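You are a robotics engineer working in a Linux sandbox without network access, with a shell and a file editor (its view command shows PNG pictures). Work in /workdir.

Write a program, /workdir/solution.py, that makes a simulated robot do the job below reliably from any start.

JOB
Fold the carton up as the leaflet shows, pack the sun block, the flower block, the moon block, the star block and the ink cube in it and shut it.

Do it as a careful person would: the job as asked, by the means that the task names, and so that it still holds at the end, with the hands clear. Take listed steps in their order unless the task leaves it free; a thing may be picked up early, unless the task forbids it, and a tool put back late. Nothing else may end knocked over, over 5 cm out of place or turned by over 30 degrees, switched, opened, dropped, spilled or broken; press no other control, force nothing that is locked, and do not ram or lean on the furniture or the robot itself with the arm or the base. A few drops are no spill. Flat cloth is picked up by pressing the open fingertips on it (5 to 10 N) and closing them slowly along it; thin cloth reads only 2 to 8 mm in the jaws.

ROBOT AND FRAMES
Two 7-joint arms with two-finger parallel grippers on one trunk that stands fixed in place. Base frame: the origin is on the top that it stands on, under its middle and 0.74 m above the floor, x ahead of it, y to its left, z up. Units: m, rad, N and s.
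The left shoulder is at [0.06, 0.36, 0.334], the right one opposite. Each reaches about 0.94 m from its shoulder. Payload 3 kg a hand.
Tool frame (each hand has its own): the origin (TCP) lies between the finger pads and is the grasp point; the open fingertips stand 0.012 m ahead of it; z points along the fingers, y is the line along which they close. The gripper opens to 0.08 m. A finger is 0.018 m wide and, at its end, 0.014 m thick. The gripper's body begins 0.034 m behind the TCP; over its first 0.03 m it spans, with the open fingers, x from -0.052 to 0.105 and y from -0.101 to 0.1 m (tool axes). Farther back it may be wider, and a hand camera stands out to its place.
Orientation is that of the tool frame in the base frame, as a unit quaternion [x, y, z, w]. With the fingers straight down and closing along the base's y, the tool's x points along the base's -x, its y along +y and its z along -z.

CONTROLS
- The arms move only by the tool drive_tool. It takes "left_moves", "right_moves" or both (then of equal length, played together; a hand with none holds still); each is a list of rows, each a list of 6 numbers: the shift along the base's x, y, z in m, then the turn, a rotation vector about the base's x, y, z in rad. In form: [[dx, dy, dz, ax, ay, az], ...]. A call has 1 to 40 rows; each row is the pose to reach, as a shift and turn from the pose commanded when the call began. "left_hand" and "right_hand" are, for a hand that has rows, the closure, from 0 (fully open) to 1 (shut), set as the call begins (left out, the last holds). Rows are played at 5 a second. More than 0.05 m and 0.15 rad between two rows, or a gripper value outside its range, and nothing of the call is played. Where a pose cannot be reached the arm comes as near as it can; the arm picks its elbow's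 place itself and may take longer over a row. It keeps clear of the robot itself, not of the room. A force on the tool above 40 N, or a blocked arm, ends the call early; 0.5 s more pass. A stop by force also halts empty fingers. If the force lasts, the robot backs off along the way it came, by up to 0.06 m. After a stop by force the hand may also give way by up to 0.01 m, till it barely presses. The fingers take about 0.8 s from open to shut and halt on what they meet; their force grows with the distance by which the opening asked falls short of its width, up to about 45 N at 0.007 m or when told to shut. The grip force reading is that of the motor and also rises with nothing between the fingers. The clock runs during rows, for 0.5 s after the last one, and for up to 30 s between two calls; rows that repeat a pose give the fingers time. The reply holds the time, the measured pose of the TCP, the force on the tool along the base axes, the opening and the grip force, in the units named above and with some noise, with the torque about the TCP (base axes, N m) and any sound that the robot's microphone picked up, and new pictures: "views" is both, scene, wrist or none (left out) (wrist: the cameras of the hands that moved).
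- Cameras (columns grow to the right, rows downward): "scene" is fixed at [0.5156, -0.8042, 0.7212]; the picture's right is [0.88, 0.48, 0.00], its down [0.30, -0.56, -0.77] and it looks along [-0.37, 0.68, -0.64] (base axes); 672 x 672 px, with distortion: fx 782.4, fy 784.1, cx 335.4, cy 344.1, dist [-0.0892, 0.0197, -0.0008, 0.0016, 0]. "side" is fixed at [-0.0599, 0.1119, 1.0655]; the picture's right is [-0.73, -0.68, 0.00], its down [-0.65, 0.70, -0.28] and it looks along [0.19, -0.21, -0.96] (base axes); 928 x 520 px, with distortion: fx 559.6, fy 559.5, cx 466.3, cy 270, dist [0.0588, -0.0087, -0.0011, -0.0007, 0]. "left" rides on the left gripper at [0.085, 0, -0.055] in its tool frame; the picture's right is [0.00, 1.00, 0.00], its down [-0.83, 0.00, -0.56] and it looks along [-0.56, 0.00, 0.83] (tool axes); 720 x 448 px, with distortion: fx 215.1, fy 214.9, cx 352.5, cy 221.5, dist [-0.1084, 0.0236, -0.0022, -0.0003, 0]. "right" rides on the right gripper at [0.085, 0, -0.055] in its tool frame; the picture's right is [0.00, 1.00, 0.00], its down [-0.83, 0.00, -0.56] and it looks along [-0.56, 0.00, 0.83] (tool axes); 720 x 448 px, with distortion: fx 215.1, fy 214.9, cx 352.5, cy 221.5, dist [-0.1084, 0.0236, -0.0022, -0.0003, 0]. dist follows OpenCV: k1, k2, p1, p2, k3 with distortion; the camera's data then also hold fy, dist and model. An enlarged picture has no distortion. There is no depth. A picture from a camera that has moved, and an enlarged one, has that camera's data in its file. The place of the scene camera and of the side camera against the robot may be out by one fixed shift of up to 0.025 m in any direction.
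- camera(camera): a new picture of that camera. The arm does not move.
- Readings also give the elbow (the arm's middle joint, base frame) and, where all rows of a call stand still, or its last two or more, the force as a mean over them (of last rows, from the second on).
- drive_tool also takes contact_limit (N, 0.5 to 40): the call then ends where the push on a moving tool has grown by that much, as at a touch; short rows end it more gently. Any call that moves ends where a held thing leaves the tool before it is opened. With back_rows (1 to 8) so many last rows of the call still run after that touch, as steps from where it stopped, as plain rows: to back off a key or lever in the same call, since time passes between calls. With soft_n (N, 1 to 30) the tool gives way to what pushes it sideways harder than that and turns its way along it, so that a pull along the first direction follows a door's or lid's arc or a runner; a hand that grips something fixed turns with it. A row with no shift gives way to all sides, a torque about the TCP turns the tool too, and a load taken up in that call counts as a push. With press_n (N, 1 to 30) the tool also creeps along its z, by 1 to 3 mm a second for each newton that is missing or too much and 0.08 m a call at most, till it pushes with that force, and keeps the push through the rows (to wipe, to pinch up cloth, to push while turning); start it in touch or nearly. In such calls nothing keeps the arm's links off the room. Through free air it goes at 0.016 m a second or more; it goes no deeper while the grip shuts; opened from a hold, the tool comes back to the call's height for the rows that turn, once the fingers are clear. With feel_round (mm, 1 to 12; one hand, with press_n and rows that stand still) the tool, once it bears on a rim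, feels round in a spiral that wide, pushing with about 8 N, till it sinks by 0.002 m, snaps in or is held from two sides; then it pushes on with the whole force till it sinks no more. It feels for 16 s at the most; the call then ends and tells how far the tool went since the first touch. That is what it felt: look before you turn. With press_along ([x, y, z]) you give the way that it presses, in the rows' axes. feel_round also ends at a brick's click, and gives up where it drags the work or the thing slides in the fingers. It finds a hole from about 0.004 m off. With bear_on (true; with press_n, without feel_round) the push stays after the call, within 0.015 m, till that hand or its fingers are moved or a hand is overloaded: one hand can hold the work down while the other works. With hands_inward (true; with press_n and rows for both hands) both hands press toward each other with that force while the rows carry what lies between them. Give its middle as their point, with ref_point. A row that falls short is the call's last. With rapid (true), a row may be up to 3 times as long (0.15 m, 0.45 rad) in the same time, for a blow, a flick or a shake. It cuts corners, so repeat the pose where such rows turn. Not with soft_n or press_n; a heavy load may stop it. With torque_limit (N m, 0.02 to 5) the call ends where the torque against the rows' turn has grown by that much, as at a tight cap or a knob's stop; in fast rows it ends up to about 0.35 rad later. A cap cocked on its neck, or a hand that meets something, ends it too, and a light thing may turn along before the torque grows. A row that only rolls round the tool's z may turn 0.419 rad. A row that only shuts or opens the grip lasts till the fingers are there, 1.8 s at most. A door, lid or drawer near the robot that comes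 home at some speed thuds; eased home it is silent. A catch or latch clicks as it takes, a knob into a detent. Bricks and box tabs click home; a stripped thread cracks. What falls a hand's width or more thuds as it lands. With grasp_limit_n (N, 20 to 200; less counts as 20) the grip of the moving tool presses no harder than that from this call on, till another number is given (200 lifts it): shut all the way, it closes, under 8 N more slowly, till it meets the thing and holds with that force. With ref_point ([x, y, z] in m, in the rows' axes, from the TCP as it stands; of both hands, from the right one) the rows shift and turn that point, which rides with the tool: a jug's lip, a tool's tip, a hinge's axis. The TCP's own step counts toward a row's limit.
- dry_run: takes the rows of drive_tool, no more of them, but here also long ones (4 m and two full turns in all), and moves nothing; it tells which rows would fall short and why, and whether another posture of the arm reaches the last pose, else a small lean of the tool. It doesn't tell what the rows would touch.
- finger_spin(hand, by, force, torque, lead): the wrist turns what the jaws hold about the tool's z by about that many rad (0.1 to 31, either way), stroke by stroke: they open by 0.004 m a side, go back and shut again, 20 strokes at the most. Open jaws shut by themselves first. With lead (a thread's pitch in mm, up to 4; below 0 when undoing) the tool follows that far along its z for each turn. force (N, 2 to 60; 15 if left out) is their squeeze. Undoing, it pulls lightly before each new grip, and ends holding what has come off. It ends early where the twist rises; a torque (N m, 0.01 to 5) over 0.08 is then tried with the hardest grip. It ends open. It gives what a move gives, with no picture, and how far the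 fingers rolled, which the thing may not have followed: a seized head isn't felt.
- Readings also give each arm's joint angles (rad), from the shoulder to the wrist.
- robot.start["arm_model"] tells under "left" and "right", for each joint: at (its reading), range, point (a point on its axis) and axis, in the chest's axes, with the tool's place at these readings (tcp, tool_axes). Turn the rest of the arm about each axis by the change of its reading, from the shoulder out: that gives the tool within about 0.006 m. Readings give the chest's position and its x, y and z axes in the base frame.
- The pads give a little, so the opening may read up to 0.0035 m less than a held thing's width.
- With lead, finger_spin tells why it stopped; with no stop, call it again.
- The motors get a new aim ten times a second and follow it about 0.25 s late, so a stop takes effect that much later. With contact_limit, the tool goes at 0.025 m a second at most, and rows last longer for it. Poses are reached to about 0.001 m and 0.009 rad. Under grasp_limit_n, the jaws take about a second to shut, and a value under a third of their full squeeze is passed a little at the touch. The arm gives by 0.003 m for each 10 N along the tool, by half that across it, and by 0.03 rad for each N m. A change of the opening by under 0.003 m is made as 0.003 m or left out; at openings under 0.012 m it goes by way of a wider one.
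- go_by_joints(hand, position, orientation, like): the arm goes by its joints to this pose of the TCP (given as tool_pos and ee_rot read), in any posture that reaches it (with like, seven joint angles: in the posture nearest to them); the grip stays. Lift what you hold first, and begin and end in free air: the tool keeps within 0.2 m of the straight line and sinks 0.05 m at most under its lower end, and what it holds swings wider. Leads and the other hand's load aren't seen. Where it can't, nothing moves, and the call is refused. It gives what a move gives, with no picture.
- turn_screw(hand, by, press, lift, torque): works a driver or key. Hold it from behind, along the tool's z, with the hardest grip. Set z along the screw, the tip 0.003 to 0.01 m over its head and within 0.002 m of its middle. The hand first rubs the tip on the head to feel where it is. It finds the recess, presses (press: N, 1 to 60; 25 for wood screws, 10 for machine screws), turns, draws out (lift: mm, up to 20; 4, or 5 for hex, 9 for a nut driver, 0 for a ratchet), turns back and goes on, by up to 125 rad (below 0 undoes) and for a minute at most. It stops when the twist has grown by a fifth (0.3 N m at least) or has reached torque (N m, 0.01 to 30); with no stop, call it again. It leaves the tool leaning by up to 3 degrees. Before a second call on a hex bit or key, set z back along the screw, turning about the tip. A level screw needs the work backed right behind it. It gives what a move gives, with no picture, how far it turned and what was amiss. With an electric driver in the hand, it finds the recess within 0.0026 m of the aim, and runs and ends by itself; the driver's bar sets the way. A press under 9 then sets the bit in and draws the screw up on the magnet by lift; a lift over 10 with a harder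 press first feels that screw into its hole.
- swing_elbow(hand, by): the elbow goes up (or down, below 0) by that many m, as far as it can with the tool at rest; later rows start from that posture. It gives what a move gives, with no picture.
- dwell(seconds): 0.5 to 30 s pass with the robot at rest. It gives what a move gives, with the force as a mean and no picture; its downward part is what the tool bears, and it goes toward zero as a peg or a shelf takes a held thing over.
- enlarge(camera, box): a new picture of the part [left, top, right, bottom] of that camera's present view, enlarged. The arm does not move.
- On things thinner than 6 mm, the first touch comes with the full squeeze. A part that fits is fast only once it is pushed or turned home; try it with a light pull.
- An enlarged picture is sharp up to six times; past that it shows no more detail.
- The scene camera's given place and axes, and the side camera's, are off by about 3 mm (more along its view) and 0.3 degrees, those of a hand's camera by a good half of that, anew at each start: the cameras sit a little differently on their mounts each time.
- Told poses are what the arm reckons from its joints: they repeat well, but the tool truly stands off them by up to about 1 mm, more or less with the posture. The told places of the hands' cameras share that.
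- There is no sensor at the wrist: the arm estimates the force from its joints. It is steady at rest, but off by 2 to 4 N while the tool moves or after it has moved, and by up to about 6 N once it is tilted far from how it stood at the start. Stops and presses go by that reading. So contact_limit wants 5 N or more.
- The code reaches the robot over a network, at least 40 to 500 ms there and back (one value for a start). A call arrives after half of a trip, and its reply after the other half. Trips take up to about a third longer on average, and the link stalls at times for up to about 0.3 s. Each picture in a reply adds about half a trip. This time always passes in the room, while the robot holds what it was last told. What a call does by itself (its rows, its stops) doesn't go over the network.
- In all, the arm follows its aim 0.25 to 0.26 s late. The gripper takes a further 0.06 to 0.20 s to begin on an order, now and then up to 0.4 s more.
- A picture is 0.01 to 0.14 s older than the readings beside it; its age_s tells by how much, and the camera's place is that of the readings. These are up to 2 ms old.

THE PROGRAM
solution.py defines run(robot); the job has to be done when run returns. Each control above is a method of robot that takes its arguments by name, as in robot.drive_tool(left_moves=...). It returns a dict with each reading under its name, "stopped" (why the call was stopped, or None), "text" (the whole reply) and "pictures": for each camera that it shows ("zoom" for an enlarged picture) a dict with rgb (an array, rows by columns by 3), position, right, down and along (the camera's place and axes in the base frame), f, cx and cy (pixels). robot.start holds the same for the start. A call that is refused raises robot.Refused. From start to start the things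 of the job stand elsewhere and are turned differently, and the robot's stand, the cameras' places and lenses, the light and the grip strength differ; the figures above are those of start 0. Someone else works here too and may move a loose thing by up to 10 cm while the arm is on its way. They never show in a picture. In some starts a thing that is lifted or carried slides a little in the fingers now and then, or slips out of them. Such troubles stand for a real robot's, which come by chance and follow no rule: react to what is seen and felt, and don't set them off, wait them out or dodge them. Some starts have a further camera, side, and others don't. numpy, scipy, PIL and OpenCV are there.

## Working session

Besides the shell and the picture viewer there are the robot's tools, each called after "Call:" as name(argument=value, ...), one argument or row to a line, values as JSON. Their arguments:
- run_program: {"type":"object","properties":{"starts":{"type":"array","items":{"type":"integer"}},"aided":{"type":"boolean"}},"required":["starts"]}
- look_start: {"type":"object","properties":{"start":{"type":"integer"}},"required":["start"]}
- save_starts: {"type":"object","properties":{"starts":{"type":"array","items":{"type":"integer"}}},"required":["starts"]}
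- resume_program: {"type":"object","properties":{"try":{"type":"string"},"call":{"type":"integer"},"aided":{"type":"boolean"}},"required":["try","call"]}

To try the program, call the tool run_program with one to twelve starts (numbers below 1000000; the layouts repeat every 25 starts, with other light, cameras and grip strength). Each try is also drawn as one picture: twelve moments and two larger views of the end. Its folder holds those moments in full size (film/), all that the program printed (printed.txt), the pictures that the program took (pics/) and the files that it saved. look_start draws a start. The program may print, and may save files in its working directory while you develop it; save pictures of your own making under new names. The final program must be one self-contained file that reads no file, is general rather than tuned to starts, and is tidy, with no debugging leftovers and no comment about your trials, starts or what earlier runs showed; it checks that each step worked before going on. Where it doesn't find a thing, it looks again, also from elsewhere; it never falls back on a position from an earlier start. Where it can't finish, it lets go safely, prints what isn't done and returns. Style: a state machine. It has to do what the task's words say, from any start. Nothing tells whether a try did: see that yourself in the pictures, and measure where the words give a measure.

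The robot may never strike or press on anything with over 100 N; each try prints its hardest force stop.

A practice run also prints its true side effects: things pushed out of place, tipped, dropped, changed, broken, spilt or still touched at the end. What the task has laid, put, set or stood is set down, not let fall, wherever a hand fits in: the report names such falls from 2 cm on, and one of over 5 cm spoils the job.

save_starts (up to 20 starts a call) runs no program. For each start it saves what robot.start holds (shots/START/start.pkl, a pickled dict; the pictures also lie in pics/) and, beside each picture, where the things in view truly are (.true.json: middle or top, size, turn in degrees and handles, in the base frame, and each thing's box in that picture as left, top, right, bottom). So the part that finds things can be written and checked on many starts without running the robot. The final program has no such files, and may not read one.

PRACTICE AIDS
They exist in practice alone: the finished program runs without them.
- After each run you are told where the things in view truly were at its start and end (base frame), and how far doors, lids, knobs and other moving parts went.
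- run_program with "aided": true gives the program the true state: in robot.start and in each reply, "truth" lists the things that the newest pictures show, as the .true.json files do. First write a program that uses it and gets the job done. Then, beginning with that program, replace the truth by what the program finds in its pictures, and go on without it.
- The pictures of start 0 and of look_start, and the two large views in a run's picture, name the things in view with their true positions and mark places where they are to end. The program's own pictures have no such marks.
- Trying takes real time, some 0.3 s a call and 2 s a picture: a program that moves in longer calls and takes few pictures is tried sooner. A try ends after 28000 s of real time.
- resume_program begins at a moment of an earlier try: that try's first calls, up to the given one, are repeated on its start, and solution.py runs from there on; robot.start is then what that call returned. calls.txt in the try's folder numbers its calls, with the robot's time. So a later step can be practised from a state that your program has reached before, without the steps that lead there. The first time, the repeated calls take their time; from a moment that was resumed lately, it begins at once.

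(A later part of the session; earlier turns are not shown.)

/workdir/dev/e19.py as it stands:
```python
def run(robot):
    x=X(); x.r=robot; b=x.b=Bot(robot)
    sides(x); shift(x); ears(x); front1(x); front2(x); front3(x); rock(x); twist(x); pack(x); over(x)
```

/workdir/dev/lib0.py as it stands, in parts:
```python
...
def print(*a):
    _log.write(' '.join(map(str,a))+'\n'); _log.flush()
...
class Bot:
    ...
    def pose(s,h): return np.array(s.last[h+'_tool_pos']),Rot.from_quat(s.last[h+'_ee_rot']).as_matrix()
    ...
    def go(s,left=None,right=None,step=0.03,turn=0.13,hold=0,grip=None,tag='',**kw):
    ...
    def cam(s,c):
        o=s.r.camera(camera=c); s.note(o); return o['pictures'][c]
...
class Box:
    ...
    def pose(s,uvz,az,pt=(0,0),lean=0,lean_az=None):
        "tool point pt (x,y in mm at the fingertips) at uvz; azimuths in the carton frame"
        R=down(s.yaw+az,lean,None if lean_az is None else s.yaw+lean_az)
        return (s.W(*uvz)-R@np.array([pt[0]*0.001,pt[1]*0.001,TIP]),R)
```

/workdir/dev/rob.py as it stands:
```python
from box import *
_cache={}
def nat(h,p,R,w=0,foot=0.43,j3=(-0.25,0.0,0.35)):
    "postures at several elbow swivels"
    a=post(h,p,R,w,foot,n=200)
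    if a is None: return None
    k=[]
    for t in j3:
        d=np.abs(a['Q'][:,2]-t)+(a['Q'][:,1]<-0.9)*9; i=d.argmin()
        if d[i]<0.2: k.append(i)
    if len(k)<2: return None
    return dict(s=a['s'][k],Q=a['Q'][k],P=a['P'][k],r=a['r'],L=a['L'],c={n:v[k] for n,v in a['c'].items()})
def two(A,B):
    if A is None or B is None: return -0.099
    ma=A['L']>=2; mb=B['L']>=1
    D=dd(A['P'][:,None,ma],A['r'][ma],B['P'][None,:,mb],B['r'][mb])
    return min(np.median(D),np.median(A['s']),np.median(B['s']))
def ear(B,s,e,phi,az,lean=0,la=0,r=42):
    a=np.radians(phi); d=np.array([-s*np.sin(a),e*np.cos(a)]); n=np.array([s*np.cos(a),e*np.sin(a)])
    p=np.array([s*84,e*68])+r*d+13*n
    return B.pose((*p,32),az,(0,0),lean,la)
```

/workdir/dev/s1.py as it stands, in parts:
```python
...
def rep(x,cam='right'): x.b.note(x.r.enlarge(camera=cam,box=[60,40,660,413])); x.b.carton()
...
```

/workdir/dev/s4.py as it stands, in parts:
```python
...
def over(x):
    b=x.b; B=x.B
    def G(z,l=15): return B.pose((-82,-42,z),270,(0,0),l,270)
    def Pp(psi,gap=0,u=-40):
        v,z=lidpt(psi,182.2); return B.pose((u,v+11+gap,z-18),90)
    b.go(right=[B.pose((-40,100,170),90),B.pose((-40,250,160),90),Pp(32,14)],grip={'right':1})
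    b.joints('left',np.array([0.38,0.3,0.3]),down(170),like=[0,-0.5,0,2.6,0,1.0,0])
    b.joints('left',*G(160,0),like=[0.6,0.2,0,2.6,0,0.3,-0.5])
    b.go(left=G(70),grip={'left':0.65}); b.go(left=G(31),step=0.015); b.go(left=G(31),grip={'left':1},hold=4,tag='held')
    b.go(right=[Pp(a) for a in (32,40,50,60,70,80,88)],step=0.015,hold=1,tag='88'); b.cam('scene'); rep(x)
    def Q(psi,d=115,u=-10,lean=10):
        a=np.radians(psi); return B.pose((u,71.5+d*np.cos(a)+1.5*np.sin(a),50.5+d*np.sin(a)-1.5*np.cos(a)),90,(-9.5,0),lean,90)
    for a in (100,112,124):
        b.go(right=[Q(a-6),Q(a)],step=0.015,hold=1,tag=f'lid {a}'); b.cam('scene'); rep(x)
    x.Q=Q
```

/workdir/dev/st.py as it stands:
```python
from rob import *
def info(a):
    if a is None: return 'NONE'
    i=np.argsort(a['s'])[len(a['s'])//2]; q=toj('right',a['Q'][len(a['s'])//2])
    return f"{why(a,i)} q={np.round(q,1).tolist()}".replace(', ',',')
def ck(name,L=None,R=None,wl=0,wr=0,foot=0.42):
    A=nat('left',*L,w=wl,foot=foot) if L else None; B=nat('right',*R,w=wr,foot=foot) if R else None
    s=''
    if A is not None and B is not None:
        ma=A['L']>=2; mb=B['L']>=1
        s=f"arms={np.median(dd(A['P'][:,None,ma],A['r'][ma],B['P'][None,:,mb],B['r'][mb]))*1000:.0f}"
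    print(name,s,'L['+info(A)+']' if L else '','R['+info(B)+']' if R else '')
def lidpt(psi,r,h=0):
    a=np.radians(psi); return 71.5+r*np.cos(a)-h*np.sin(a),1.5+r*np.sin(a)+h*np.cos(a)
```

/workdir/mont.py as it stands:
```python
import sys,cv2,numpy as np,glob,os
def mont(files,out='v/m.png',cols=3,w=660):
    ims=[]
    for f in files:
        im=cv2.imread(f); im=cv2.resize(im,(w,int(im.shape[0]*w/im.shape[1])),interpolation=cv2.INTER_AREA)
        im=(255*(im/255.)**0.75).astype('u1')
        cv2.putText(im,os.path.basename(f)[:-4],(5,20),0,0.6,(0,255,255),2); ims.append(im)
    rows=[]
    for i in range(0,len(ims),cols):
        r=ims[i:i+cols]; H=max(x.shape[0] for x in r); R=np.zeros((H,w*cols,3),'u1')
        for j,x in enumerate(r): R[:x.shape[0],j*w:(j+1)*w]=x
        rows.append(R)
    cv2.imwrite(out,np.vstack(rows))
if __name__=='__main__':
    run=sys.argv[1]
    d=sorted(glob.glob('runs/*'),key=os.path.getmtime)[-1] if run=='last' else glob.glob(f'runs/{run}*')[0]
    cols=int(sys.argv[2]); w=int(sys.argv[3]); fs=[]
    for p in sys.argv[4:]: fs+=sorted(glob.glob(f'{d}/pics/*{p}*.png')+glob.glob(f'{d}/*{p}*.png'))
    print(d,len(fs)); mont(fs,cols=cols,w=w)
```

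Call:
resume_program(
  try="043_start20",
  call=219,
  aided=true,
)

```text
start 20: the program ran to its end; ended at 460 s after 19 calls; force stops 0; side effects: order tray was pushed out of place; gift box lid is still touched; gift box left side is still touched; gift box flap is still touched; picture: runs/044_start20/film.png
truly, at the start (base frame, m): carton middle [0.244, -0.093, 0.002], turned -165.0 degrees; sun block middle [0.041, 0.163, 0.014], turned -95.0 degrees; carton inside top [0.245, -0.095, 0.003], turned -165.0 degrees; flower block middle [0.102, 0.158, 0.014], turned -95.0 degrees; moon block middle [0.223, 0.149, 0.014], turned -95.0 degrees; star block middle [0.284, 0.144, 0.014], turned -95.0 degrees; ink cube middle [0.162, 0.153, 0.014], turned -95.0 degrees; box folding leaflet middle [0.515, -0.046, 0.133], turned -88.0 degrees; yellow t-shirt middle [0.481, 0.35, 0.036], its own corners (two of the hem, then the upper outer ends) [[0.402, 0.345, 0.005], [0.474, 0.353, 0.005], [0.53, 0.251, 0.005], [0.426, 0.426, 0.005]], the middle of its top edge [0.565, 0.327, 0.009], 20% lying open; blue basket middle [0.478, 0.34, 0.04], turned -90.0 degrees; carton left side middle [0.347, -0.066, 0.002], turned to -0.0 degrees (shut 90.0, open 0.0); carton left front ear middle [0.322, 0.028, 0.002], turned to -0.0 degrees (shut 90.0, open 0.0); carton left back ear middle [0.371, -0.159, 0.002], turned to 0.0 degrees (shut 90.0, open 0.0); order tray middle [0.162, 0.153, 0.005], turned -5.0 degrees
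truly, at the end (base frame, m): carton middle [0.237, -0.03, 0.002], turned -156.0 degrees; flower block middle [0.099, 0.211, 0.014], turned -89.0 degrees; moon block middle [0.265, -0.025, 0.013], turned -66.0 degrees; star block middle [0.282, 0.213, 0.014], turned -89.0 degrees; ink cube middle [0.214, -0.048, 0.013], turned -66.0 degrees; carton lid flap middle [0.228, -0.011, 0.16], turned to 65.0 degrees (shut 90.0, open 0.0); carton left side middle [0.311, 0.004, 0.026], turned to 89.2 degrees (shut 90.0, open 0.0); carton lid middle [0.251, -0.062, 0.107], turned to 31.9 degrees (shut 90.0, open 0.0); carton left lid wing middle [0.337, -0.021, 0.11], turned to 0.3 degrees (shut 90.0, open 0.0); carton right lid wing middle [0.163, -0.1, 0.109], turned to 0.3 degrees (shut 90.0, open 0.0); carton left back ear middle [0.314, -0.069, 0.027], turned to 90.0 degrees (shut 90.0, open 0.0); carton back wall middle [0.266, -0.095, 0.026], turned to 90.5 degrees (shut 90.0, open 0.0); carton right side middle [0.162, -0.063, 0.026], turned to 88.9 degrees (shut 90.0, open 0.0); order tray middle [0.16, 0.212, 0.005], turned 1.0 degrees; box folding leaflet middle [0.515, -0.046, 0.133], turned -88.0 degrees; blue basket middle [0.479, 0.353, 0.04], turned -91.0 degrees
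truly, parts that move: carton left side turns from 90 (shut) to 0 (open) degrees: -0 at the start, -0 to 89.7 on the way, 89.2 at the end; carton left front ear turns from 90 (shut) to 0 (open) degrees: -0 at the start, -0 to 89.6 on the way, 89.6 at the end; carton left back ear turns from 90 (shut) to 0 (open) degrees: 0 at the start, 0 to 90 on the way, 90 at the end; carton lid flap turns from 90 (shut) to 0 (open) degrees: 68.6 at the start, 65 to 68.6 on the way, 65 at the end; carton lid turns from 90 (shut) to 0 (open) degrees: 0 at the start, -0.3 to 31.9 on the way, 31.9 at the end; carton left lid wing turns from 90 (shut) to 0 (open) degrees: 0.3 at the start, 0.3 to 0.3 on the way, 0.3 at the end; carton right lid wing turns from 90 (shut) to 0 (open) degrees: 0.4 at the start, 0.3 to 0.4 on the way, 0.3 at the end; carton back wall turns from 90 (shut) to 0 (open) degrees: 32.5 at the start, 31.9 to 90.5 on the way, 90.5 at the end
```

```bash
cd /workdir; ./lg; python3 mont.py last 4 480 scene right
```

```text
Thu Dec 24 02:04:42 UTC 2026
/workdir/runs/044_start20

=== live from here
 carton [0.237, -0.03, 0.002] -155.0 0 {'ls': 89.7, 'lbe': 84.8, 'rs': 88.9, 'rbe': 88.9, 'bw': 32.5, 'wt': 84.0, 'iw': 95.1}
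[joints] #222 t=442.7 l p=380 300 300 e=0.3 0.0 -0.2 F=0 -0 -0 op=0 r p=379 -241 93 e=0.1 -0.5 -0.1 F=0 -2 0 op=0
[joints] #223 t=444.8 l p=293 43 173 e=-0.3 -0.1 -0.3 F=1 0 -0 op=0 r p=379 -241 93 e=0.1 -0.6 -0.1 F=0 -2 1 op=0
[held] #226 t=449.8 l p=292 46 44 e=0.1 0.0 0.0 F=-1 -1 -0 op=3
[88] #227 t=454.0 r p=311 -94 179 e=-0.2 -0.1 0.1 F=0 -2 1 op=0
 carton [0.238, -0.03, 0.002] -155.0 0 {'ls': 89.7, 'lbe': 89.1, 'bw': 82.6, 'wt': 84.0, 'l': 7.4, 'iw': 95.1, 'lf': 68.6}
[lid 100] #230 t=456.1 r p=273 -85 175 e=-0.7 -0.3 -0.1 F=1 -1 1 op=0
 carton [0.238, -0.03, 0.002] -155.0 0 {'ls': 89.6, 'lbe': 90.0, 'bw': 90.5, 'wt': 84.0, 'l': 9.3, 'iw': 95.1, 'lf': 68.5}
[lid 112] #233 t=457.7 r p=264 -64 169 e=0.2 -0.6 0.2 F=0 -2 1 op=0
 carton [0.238, -0.03, 0.002] -155.0 0 {'ls': 89.6, 'lbe': 90.0, 'bw': 90.5, 'wt': 84.0, 'l': 20.9, 'iw': 95.1, 'lf': 68.5}
[lid 124] #236 t=459.4 r p=255 -45 159 e=0.5 -1.4 1.1 F=2 -6 5 op=0
 carton [0.237, -0.03, 0.002] -156.0 0 {'ls': 89.2, 'lbe': 90.0, 'bw': 90.5, 'wt': 84.0, 'l': 31.9, 'iw': 95.1, 'lf': 65.0}
runs/044_start20 5
```

View /workdir/v/m.png

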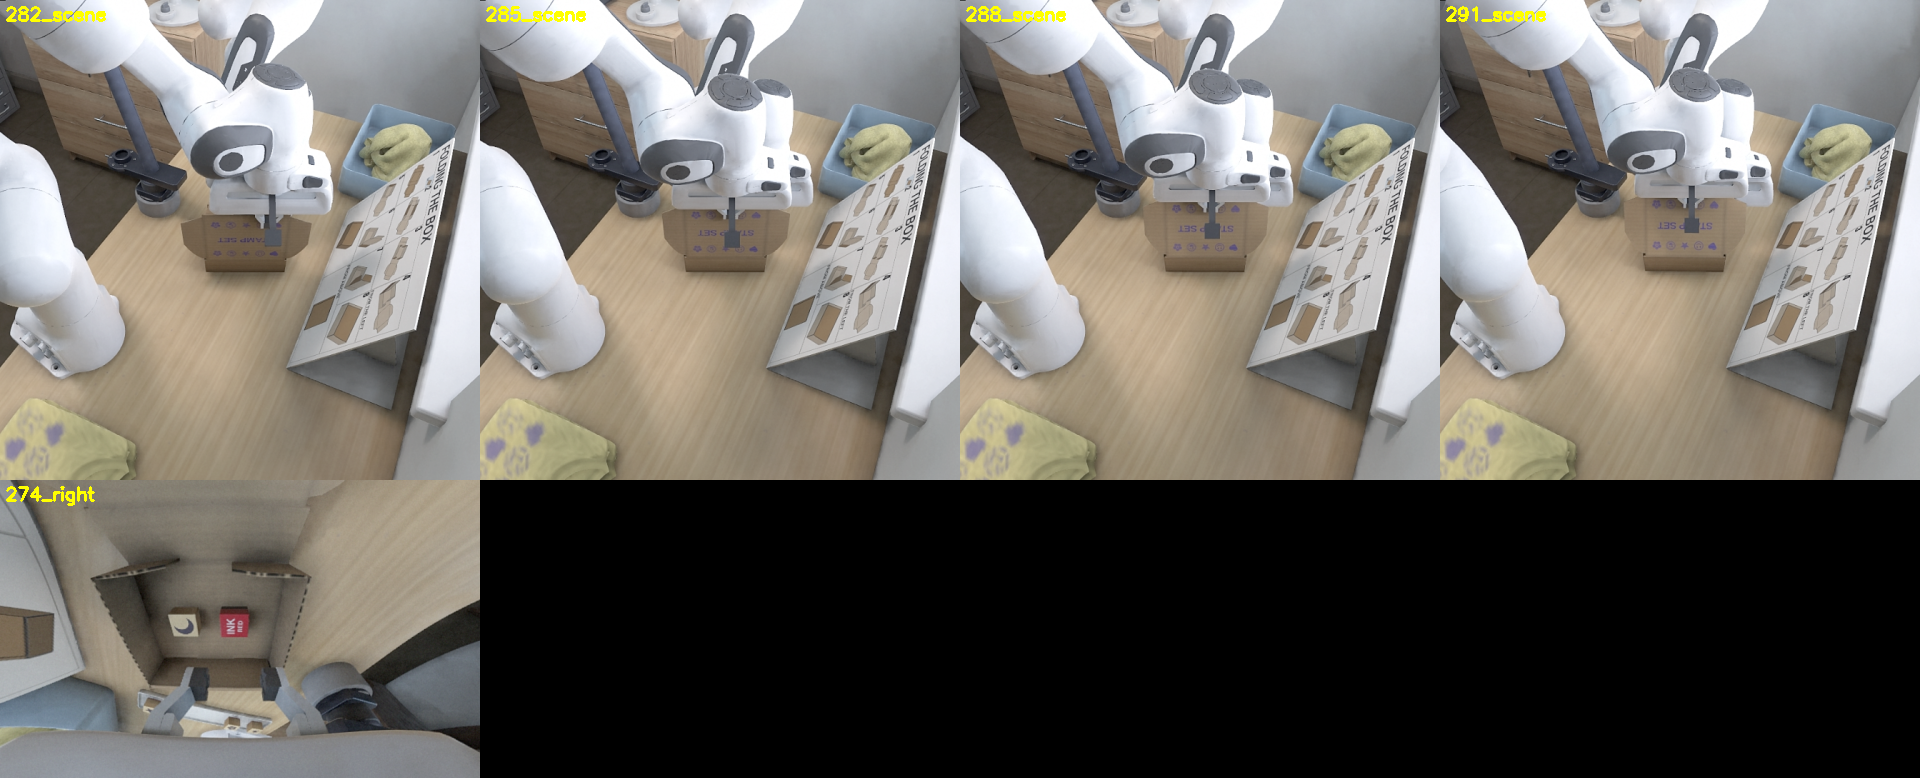

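```bash
cd /workdir; python3 - <<'E'
s=open('dev/s4.py').read()
s=s.replace("for a in (100,112,124):","for a in (100,112):")
s+='''
def over2(x):
    b=x.b; B=x.B
    def K(psi,dv=0,u=-10):
        a=np.radians(psi); return B.pose((u,71.5+133.3*np.cos(a)+dv,52+133.3*np.sin(a)),90)
    b.go(right=[K(118,27),K(118,1)],step=0.006,hold=1,tag='on top'); rep(x)
    def G(v,z,l): return B.pose((-82,v,z),270,(0,0),l,270)
    b.go(left=G(-42,31,15),grip={'left':0.7},hold=3); rep(x)
    b.go(left=[G(-46,58,22),G(-110,75,15),G(-150,130,0)],step=0.015); rep(x)
    for a in (130,145,160):
        b.go(right=[K(a-7,1),K(a,1)],step=0.01,hold=1,tag=f'lid {a}'); rep(x)
    b.cam('scene'); x.r.dwell(seconds=10)
    b.go(right=[K(a,3) for a in (150,140,130,120,110)]+[B.pose((-10,60,200),90)],step=0.015,hold=1,tag='off'); rep(x); b.cam('scene')
'''
open('dev/s4.py','w').write(s)
E
sed -i 's/over(x)$/over(x); over2(x)/' dev/e19.py; ./fk e19 044 235 -v
```

```text
236  r=[251,-35,183] q=[0.9,-0.2,0.1,2.8,0.0,0.6,-1.0] | arms -1L5R8@7/9
238  l=[292,46,43] q=[0.3,0.4,0.7,2.8,0.8,-0.3,-1.0] | arms -1L5R8@0/4
240  l=[248,141,143] q=[-2.4,0.4,3.3,3.1,0.1,0.5,-0.4] | arms 17L5R8@0/12; l lim -128J3@11/12
242  r=[241,-14,167] q=[1.0,-0.2,0.1,2.8,0.0,0.5,-0.9] | 
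244  r=[231,7,142] q=[1.0,-0.0,0.2,2.7,0.0,0.5,-0.9] | 
246  r=[224,21,111] q=[1.0,0.1,0.2,2.7,-0.0,0.4,-0.8] | arms 15L8R8@3/5
250  r=[272,-81,213] q=[0.9,-0.4,0.0,2.8,0.0,0.7,-1.1] | arms 21L8R8@0/14

end
```

Call:
resume_program(
  try="044_start20",
  call=235,
  aided=true,
)

```text
start 20: the program ran to its end; ended at 462 s after 2 calls; force stops 0; side effects: order tray was pushed out of place; gift box lid is still touched; gift box left side is still touched; picture: runs/045_start20/film.png
truly, at the start (base frame, m): carton middle [0.244, -0.093, 0.002], turned -165.0 degrees; sun block middle [0.041, 0.163, 0.014], turned -95.0 degrees; carton inside top [0.245, -0.095, 0.003], turned -165.0 degrees; flower block middle [0.102, 0.158, 0.014], turned -95.0 degrees; moon block middle [0.223, 0.149, 0.014], turned -95.0 degrees; star block middle [0.284, 0.144, 0.014], turned -95.0 degrees; ink cube middle [0.162, 0.153, 0.014], turned -95.0 degrees; box folding leaflet middle [0.515, -0.046, 0.133], turned -88.0 degrees; yellow t-shirt middle [0.481, 0.35, 0.036], its own corners (two of the hem, then the upper outer ends) [[0.402, 0.345, 0.005], [0.474, 0.353, 0.005], [0.53, 0.251, 0.005], [0.426, 0.426, 0.005]], the middle of its top edge [0.565, 0.327, 0.009], 20% lying open; blue basket middle [0.478, 0.34, 0.04], turned -90.0 degrees; carton left side middle [0.347, -0.066, 0.002], turned to -0.0 degrees (shut 90.0, open 0.0); carton left front ear middle [0.322, 0.028, 0.002], turned to -0.0 degrees (shut 90.0, open 0.0); carton left back ear middle [0.371, -0.159, 0.002], turned to 0.0 degrees (shut 90.0, open 0.0); order tray middle [0.162, 0.153, 0.005], turned -5.0 degrees
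truly, at the end (base frame, m): carton middle [0.238, -0.03, 0.002], turned -155.0 degrees; flower block middle [0.099, 0.211, 0.014], turned -89.0 degrees; carton lid flap middle [0.235, -0.025, 0.17], turned to 68.5 degrees (shut 90.0, open 0.0); carton left side middle [0.312, 0.004, 0.026], turned to 89.6 degrees (shut 90.0, open 0.0); carton lid middle [0.256, -0.069, 0.111], turned to 24.7 degrees (shut 90.0, open 0.0); carton left lid wing middle [0.342, -0.027, 0.114], turned to 0.3 degrees (shut 90.0, open 0.0); carton left back ear middle [0.316, -0.069, 0.026], turned to 90.0 degrees (shut 90.0, open 0.0); carton right lid wing middle [0.169, -0.108, 0.114], turned to 0.3 degrees (shut 90.0, open 0.0); carton back wall middle [0.268, -0.095, 0.026], turned to 90.5 degrees (shut 90.0, open 0.0); carton right side middle [0.163, -0.065, 0.026], turned to 88.9 degrees (shut 90.0, open 0.0); order tray middle [0.16, 0.212, 0.005], turned 1.0 degrees; box folding leaflet middle [0.515, -0.046, 0.133], turned -88.0 degrees; blue basket middle [0.479, 0.353, 0.04], turned -91.0 degrees; yellow t-shirt middle [0.482, 0.363, 0.036], its own corners (two of the hem, then the upper outer ends) [[0.403, 0.36, 0.005], [0.475, 0.367, 0.005], [0.529, 0.263, 0.005], [0.429, 0.441, 0.005]], the middle of its top edge [0.566, 0.338, 0.009], 21% lying open
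truly, parts that move: carton left side turns from 90 (shut) to 0 (open) degrees: -0 at the start, -0 to 89.7 on the way, 89.6 at the end; carton left front ear turns from 90 (shut) to 0 (open) degrees: -0 at the start, -0 to 89.6 on the way, 89.6 at the end; carton left back ear turns from 90 (shut) to 0 (open) degrees: 0 at the start, 0 to 90 on the way, 90 at the end; carton right side turns from 90 (shut) to 0 (open) degrees: 88.9 at the start, 88.9 to 88.9 on the way, 88.9 at the end; carton right back ear turns from 90 (shut) to 0 (open) degrees: 88.9 at the start, 88.9 to 88.9 on the way, 88.9 at the end; carton inner wall turns from 90 (shut) to 0 (open) degrees: 95.1 at the start, 95.1 to 95.1 on the way, 95.1 at the end; carton right front ear turns from 90 (shut) to 0 (open) degrees: 89.6 at the start, 89.6 to 89.6 on the way, 89.6 at the end; carton back wall turns from 90 (shut) to 0 (open) degrees: 32.5 at the start, 31.9 to 90.5 on the way, 90.5 at the end
```

```bash
cd /workdir; ./lg; python3 mont.py last 4 480 scene right
```

```text
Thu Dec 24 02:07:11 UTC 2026
/workdir/runs/045_start20

=== live from here
 carton [0.238, -0.03, 0.002] -155.0 0 {'ls': 89.6, 'lbe': 90.0, 'bw': 90.5, 'wt': 84.0, 'l': 20.9, 'iw': 95.1, 'lf': 68.5}
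[on top] #236 t=461.4 r p=257 -49 183 e=6.8 -14.2 0.5 F=1 -2 1 op=0 q=0.9 -0.3 0.1 2.8 0.0 0.6 -1.0
 ['right hand out of reach, approached as far as the arm can: row 6 (row 6: the arm would meet the other arm; short by 0.005 m and 0.0 rad)']
runs/045_start20 1
```

```bash
cd /workdir/dev; cat > t7.py <<'E'
from st import *
import itertools
def sc(L,R,foot=0.435):
    return two(nat('left',*L,foot=foot),nat('right',*R,foot=foot))
for cx,cy,yaw in ((0.275,-0.07,195),(0.275,-0.07,180),(0.275,-0.04,165),(0.28,-0.03,150),(0.28,-0.03,120),(0.3,-0.0,90)):
    B=Box(cx,cy,yaw); res=[]
    for al,ar in itertools.product((0,90,180,270),repeat=2):
        if al%180!=ar%180: continue
        o=[]
        for u,v,z,l in ((130,70,140,8),(88,40,130,18),(86,-15,68,18)):
            o.append(round(1000*sc(B.pose((u,v,z),al,(0,0),l,0),B.pose((-u,v,z),ar,(0,0),l,180))))
        res.append((min(o),al,ar,o))
    res.sort(reverse=True); print(cx,cy,yaw,res[:4],flush=True)
for cx,cy,yaw in ((0.275,-0.07,195),(0.275,-0.1,195),(0.275,-0.07,185)):
    B=Box(cx,cy,yaw); print('==',cx,cy,yaw)
    for l in (25,33):
      for az in (90,270):
        ck(f'hold {l} {az}',L=B.pose((-82,-36,31),az,(0,0),l,270),R=B.pose((-40,0,163),90,(0,0),10,90),foot=0.435)
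    ck('start',R=B.pose((-60,251,80),90),foot=0.435)
E
python3 t7.py
```

```text
0.275 -0.07 195 [(22, 180, 180, [22, 43, 26]), (13, 270, 270, [23, 17, 13]), (13, 270, 90, [23, 17, 13]), (13, 90, 270, [23, 17, 13])]
0.275 -0.07 180 [(13, 270, 270, [22, 17, 13]), (13, 270, 90, [33, 17, 13]), (13, 90, 270, [22, 17, 13]), (13, 90, 90, [33, 17, 13])]
0.275 -0.04 165 [(-99, 270, 270, [-99, -99, -99]), (-99, 270, 90, [-99, -99, -99]), (-99, 180, 180, [-99, -99, -99]), (-99, 180, 0, [-99, -99, -99])]
0.28 -0.03 150 [(-99, 270, 270, [-99, -99, -99]), (-99, 270, 90, [37, 17, -99]), (-99, 180, 180, [53, 56, -99]), (-99, 180, 0, [53, 12, -99])]
0.28 -0.03 120 [(-99, 270, 270, [-99, 17, -99]), (-99, 270, 90, [-99, 17, 13]), (-99, 180, 180, [-99, 17, 19]), (-99, 180, 0, [-99, 12, 8])]
0.3 -0.0 90 [(-99, 270, 270, [-99, 17, -99]), (-99, 270, 90, [-99, 17, -99]), (-99, 180, 180, [-99, 16, -99]), (-99, 180, 0, [-99, 12, -99])]
== 0.275 -0.07 195
hold 25 90 arms=26 L[lim=33 q=[0.7,0.5,-0.0,2.6,-0.7,-0.4,-3.1]] R[ q=[0.9,-0.2,-0.0,2.8,0.3,0.5,-1.3]]
hold 25 270 arms=40 L[ q=[0.7,0.5,-0.0,2.6,-0.7,-0.4,0.1]] R[ q=[0.9,-0.2,-0.0,2.8,0.3,0.5,-1.3]]
hold 33 90  L[NONE] R[ q=[0.9,-0.2,-0.0,2.8,0.3,0.5,-1.3]]
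hold 33 270  L[NONE] R[ q=[0.9,-0.2,-0.0,2.8,0.3,0.5,-1.3]]
start   R[leaf=25 q=[-0.3,-0.0,0.5,2.9,0.0,0.3,-1.7]]
== 0.275 -0.1 195
hold 25 90 arms=26 L[ q=[0.7,0.5,0.0,2.5,-0.7,-0.4,-3.0]] R[ q=[0.8,-0.3,-0.0,2.9,0.3,0.5,-1.3]]
hold 25 270 arms=40 L[ q=[0.8,0.5,-0.0,2.5,-0.7,-0.4,0.1]] R[ q=[0.8,-0.3,-0.0,2.9,0.3,0.5,-1.3]]
hold 33 90 arms=20 L[lim=18 q=[0.5,0.6,0.3,2.6,-0.3,-0.5,-3.5]] R[ q=[0.8,-0.3,-0.0,2.9,0.3,0.5,-1.3]]
hold 33 270 arms=51 L[table=30 lim=18 q=[0.4,0.6,0.3,2.6,-0.3,-0.5,-0.4]] R[ q=[0.8,-0.3,-0.0,2.9,0.3,0.5,-1.3]]
start   R[leaf=25 q=[-0.1,-0.0,0.2,2.9,0.0,0.3,-1.7]]
== 0.275 -0.07 185
hold 25 90 arms=26 L[ q=[0.3,0.5,0.3,2.6,-0.7,-0.3,-3.4]] R[ q=[0.8,-0.2,0.0,2.8,0.3,0.4,-1.1]]
hold 25 270 arms=40 L[ q=[0.3,0.5,0.3,2.6,-0.7,-0.3,-0.2]] R[ q=[0.8,-0.2,0.0,2.8,0.3,0.4,-1.1]]
hold 33 90 arms=20 L[leaf=34 lim=35 q=[0.3,0.6,0.3,2.6,-0.6,-0.5,-3.4]] R[ q=[0.8,-0.2,0.0,2.8,0.3,0.4,-1.1]]
hold 33 270 arms=51 L[leaf=34 table=30 lim=15 q=[0.6,0.6,0.0,2.5,-0.9,-0.5,0.0]] R[ q=[0.8,-0.2,0.0,2.8,0.3,0.4,-1.1]]
start   R[lim=12 q=[0.1,-0.1,0.0,3.0,0.0,0.2,-1.5]]
```

```bash
cd /workdir; ls; ls dev; cat dev/lib0.py; cat mk fk lg
```

```text
__pycache__
chk.py
dev
fk
lg
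mk
mont.py
parts.py
pics
r1.py
rect.py
runs
shots
solution.py
start0
tape.py
top.py
truths.py
v
aik.py
box.py
e1.py
e10.py
e11.py
e12.py
e13.py
e14.py
e15.py
e16.py
e17.py
e18.py
e19.py
e2.py
e3.py
e4.py
e5.py
e6.py
e7.py
e8.py
e9.py
fake.py
kin.py
lib0.py
replay.py
rob.py
s1.py
s2.py
s3.py
s4.py
st.py
t.py
t1.py
t2.py
t3.py
t4.py
t5.py
t6.py
t7.py
import numpy as np, cv2, pickle, time
from scipy.spatial.transform import Rotation as Rot
np.set_printoptions(precision=4,suppress=True,linewidth=200)
_log=open('log.txt','w')
def print(*a):
    _log.write(' '.join(map(str,a))+'\n'); _log.flush()
def unit(v):
    v=np.asarray(v,float); return v/np.linalg.norm(v)
def rot(axis,deg): return Rot.from_rotvec(unit(axis)*np.radians(deg)).as_matrix()
def frame(z,x):
    z=unit(z); x=unit(np.asarray(x,float)-z*(z@x)); return np.c_[x,np.cross(z,x),z]
UP=np.array([0,0,1.])
def down(az,lean=0,lean_az=None):
    "fingers down, camera toward azimuth az; the body leans by lean deg toward azimuth lean_az"
    a=np.radians(az); R=frame([0,0,-1],[np.cos(a),np.sin(a),0])
    if lean:
        b=np.radians(az if lean_az is None else lean_az)
        R=rot([-np.sin(b),np.cos(b),0],lean)@R
    return R
def project(c,P):
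    d=np.asarray(P)-np.array(c['position']); z=d@np.array(c['along']); x=d@np.array(c['right'])/z; y=d@np.array(c['down'])/z
    if 'dist' in c:
        k1,k2,p1,p2,k3=c['dist']; r2=x*x+y*y; g=1+k1*r2+k2*r2**2+k3*r2**3
        x,y=x*g+2*p1*x*y+p2*(r2+2*x*x), y*g+p1*(r2+2*y*y)+2*p2*x*y
    return c['cx']+c['f']*x, c['cy']+c.get('fy',c['f'])*y
def _grid(x,y,z,r):
    g=[np.linspace(a+r,b-r,max(1,int(np.ceil((b-a-2*r)/r))+1)) if b-a>2*r else [(a+b)/2] for a,b in (x,y,z)]
    return [[i,j,k,r*1.1] for i in g[0] for j in g[1] for k in g[2]]
HS=np.array(_grid((-.024,.024),(-.102,.102),(-.1,-.034),.016)+_grid((-.054,-.022),(-.02,.02),(-.09,-.04),.015)+[[.085,0,-.055,.022],[.055,0,-.085,.012]]+[[0,0,z,.046] for z in (-.13,-.16,-.19,-.22,-.25)])
def hand_gap(a,b):
    A=a[0]+HS[:,:3]@a[1].T; B=b[0]+HS[:,:3]@b[1].T
    return (np.linalg.norm(A[:,None]-B[None],axis=2)-HS[:,3,None]-HS[None,:,3]).min()
class Bot:
    def __init__(s,robot):
        s.r=robot; s.last=robot.start; s.cmd={}; s.T={}; s.pics=dict(robot.start.get('pictures',{})); s.note(robot.start); s.n=0
        for h in ('left','right'): s.sync(h)
    def note(s,o):
        if 'left_tool_pos' in o: s.last=o
        for t in o.get('truth',[]) or []: s.T[t['name']]=t
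        if o.get('pictures'): s.fresh=[t['name'] for t in o.get('truth',[])]
        s.pics.update(o.get('pictures',{}) or {})
    def pose(s,h): return np.array(s.last[h+'_tool_pos']),Rot.from_quat(s.last[h+'_ee_rot']).as_matrix()
    def force(s,h): return np.array(s.last[h+'_wrist_force'])
    def sync(s,h): s.cmd[h]=s.pose(h)
    def show(s,tag='',hs=('left','right')):
        o=s.last
        print(f"[{tag}] #{getattr(s.r,'_n',0)} t={o['t']}", 'STOP '+str(o['stopped'])[:110] if o['stopped'] else '')
        for h in hs:
            p,R=s.pose(h); cp,cR=s.cmd[h]
            f=lambda a,n=1:' '.join(f'{x:.{n}f}' for x in a)
            print(f"   {h[0]} p={f(p*1000,0)} e={f((p-cp)*1000)} F={f(o[h+'_wrist_force'],0)} op={o[h+'_opening']*1000:.0f}"+(f" q={f(o[h+'_joint angles'])}" if "out of" in o["text"] else ''))
        ex=[l for l in o['text'].split('\n') if not l.startswith(('t:','left_','right_','chest','pictures','stopped','left joints allow','stops so far','right joints allow'))]
        if ex: print('   ',ex)
    def go(s,left=None,right=None,step=0.03,turn=0.13,hold=0,grip=None,tag='',**kw):
        ways={h:(w if isinstance(w,list) else [w]) for h,w in (('left',left),('right',right)) if w is not None}
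        m=max(len(w) for w in ways.values())
        for h in ways: ways[h]=[s.cmd[h]]+ways[h]+[ways[h][-1]]*(m-len(ways[h]))
        path={h:[] for h in ways}
        for i in range(m):
            n=1
            for h,w in ways.items():
                n=max(n,np.linalg.norm(w[i+1][0]-w[i][0])/step,Rot.from_matrix(w[i+1][1]@w[i][1].T).magnitude()/turn)
            n=int(np.ceil(n-1e-6))
            for h,w in ways.items():
                rv=Rot.from_matrix(w[i+1][1]@w[i][1].T).as_rotvec()
                for k in range(1,n+1):
                    path[h].append((w[i][0]+(w[i+1][0]-w[i][0])*k/n,Rot.from_rotvec(rv*k/n).as_matrix()@w[i][1]))
        for h in path: path[h]+=[path[h][-1]]*hold
        N=len(next(iter(path.values())))
        gaps=[hand_gap(*[path[h][i] if h in path else s.cmd[h] for h in ('left','right')]) for i in range(N)]
        if min(gaps)<0.015: print('   hand gap',round(min(gaps)*1000),'at row',int(np.argmin(gaps)),'of',N)
        if min(gaps)<0.001 and not getattr(s,'daring',0): s.cam('scene'); raise SystemExit
        for a in range(0,N,40):
            args=dict(kw)
            if a+40<N: args.pop('views',None)
            for h in path:
                p0,R0=s.cmd[h]
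                args[h+'_moves']=[[*map(float,p-p0),*map(float,Rot.from_matrix(R@R0.T).as_rotvec())] for p,R in path[h][a:a+40]]
                if grip and h in grip: args[h+'_hand']=float(grip[h])
            o=s.r.drive_tool(**args); s.note(o); s.n+=1
            for h in path: s.cmd[h]=path[h][a:a+40][-1]
            if 'out of reach' in o['text']:
                s.show(tag,list(path)); s.cam('scene'); raise SystemExit
            if o['stopped'] or 'press_n' in kw or 'soft_n' in kw:
                if o['stopped']: s.show(tag,list(path))
                for h in path: s.sync(h)
                if o['stopped']:
                    if 'passed its limit at' in o['stopped'] and 'contact_limit' not in kw: s.cam('scene'); raise SystemExit
                    return o
        s.show(tag,('left','right') if getattr(s,'both',0) else list(path))
        return o
    def by(s,h,d,**kw):
        p,R=s.cmd[h]; return s.go(**{h:(p+np.array(d,float),R)},**kw)
    def joints(s,h,p,R,like=None):
        kw={} if like is None else {'like':[float(x) for x in like]}
        o=s.r.go_by_joints(hand=h,position=[float(x) for x in p],orientation=[float(x) for x in Rot.from_matrix(R).as_quat()],**kw); s.note(o); s.cmd[h]=(np.array(p,float),R); s.show('joints')
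    def cam(s,c):
        o=s.r.camera(camera=c); s.note(o); return o['pictures'][c]
    def zoom(s,cam,p,w):
        c=s.pics[cam]; u,v=project(c,p); r=w*c['f']/((np.array(p)-c['position'])@c['along'])
        H,W=c['rgb'].shape[:2]
        box=[int(max(0,u-r*W/H)),int(max(0,v-r)),int(min(W,u+r*W/H)),int(min(H,v+r))]
        o=s.r.enlarge(camera=cam,box=box); s.note(o); s.fresh=[t['name'] for t in o.get('truth',[])]; return o['pictures']['zoom']
    def carton(s):
        c=s.T['carton']; print('   carton',c['centre'],c['yaw'],c['tilt'],{''.join(w[0] for w in n[7:].split()):t['now'] for n,t in s.T.items() if n.startswith('carton ') and abs(t.get('now',0))>0.5 and n in s.fresh})
        o=np.array(c['centre']); o[2]=0; return o,rot(UP,c['yaw'])
TIP=0.0131
class Box:
    def __init__(s,x,y,yaw): s.o=np.array([x,y,0.]); s.yaw=yaw; s.C=rot(UP,yaw)
    def W(s,u,v,z): return s.o+s.C@np.array([u,v,z])*0.001
    def pose(s,uvz,az,pt=(0,0),lean=0,lean_az=None):
        "tool point pt (x,y in mm at the fingertips) at uvz; azimuths in the carton frame"
        R=down(s.yaw+az,lean,None if lean_az is None else s.yaw+lean_az)
        return (s.W(*uvz)-R@np.array([pt[0]*0.001,pt[1]*0.001,TIP]),R)
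#!/bin/bash
# mk exp [run call]
cd /workdir
if [ -n "$2" ]; then R="('$(ls -d /workdir/runs/$2*)/tape.pkl',$3)"; else R=None; fi
(cat dev/lib0.py dev/s[0-9].py dev/$1.py; echo "_RESUME=$R"; cat dev/replay.py) > solution.py
python3 -m py_compile solution.py && echo ok $R
#!/bin/bash
cd /workdir; ./mk $1 $2 $3 >/dev/null && python3 dev/fake.py 034 $4
#!/bin/bash
date; f=$(ls -td /workdir/runs/*|head -1); echo $f
if grep -q '=== live' $f/log.txt; then sed -n '/=== live/,$p' $f/log.txt; else cat $f/log.txt; fi | awk '/^\[\] #[0-9]+ t=[0-9.]+ $/{skip=1;next} /^   [lr] p=/{if(skip&&$0!~/q=/)next; printf " %s",$0;next} {skip=0; printf "\n%s",$0}' | sed 's/   */ /g' | cut -c1-260 | tail -${1:-200}
```

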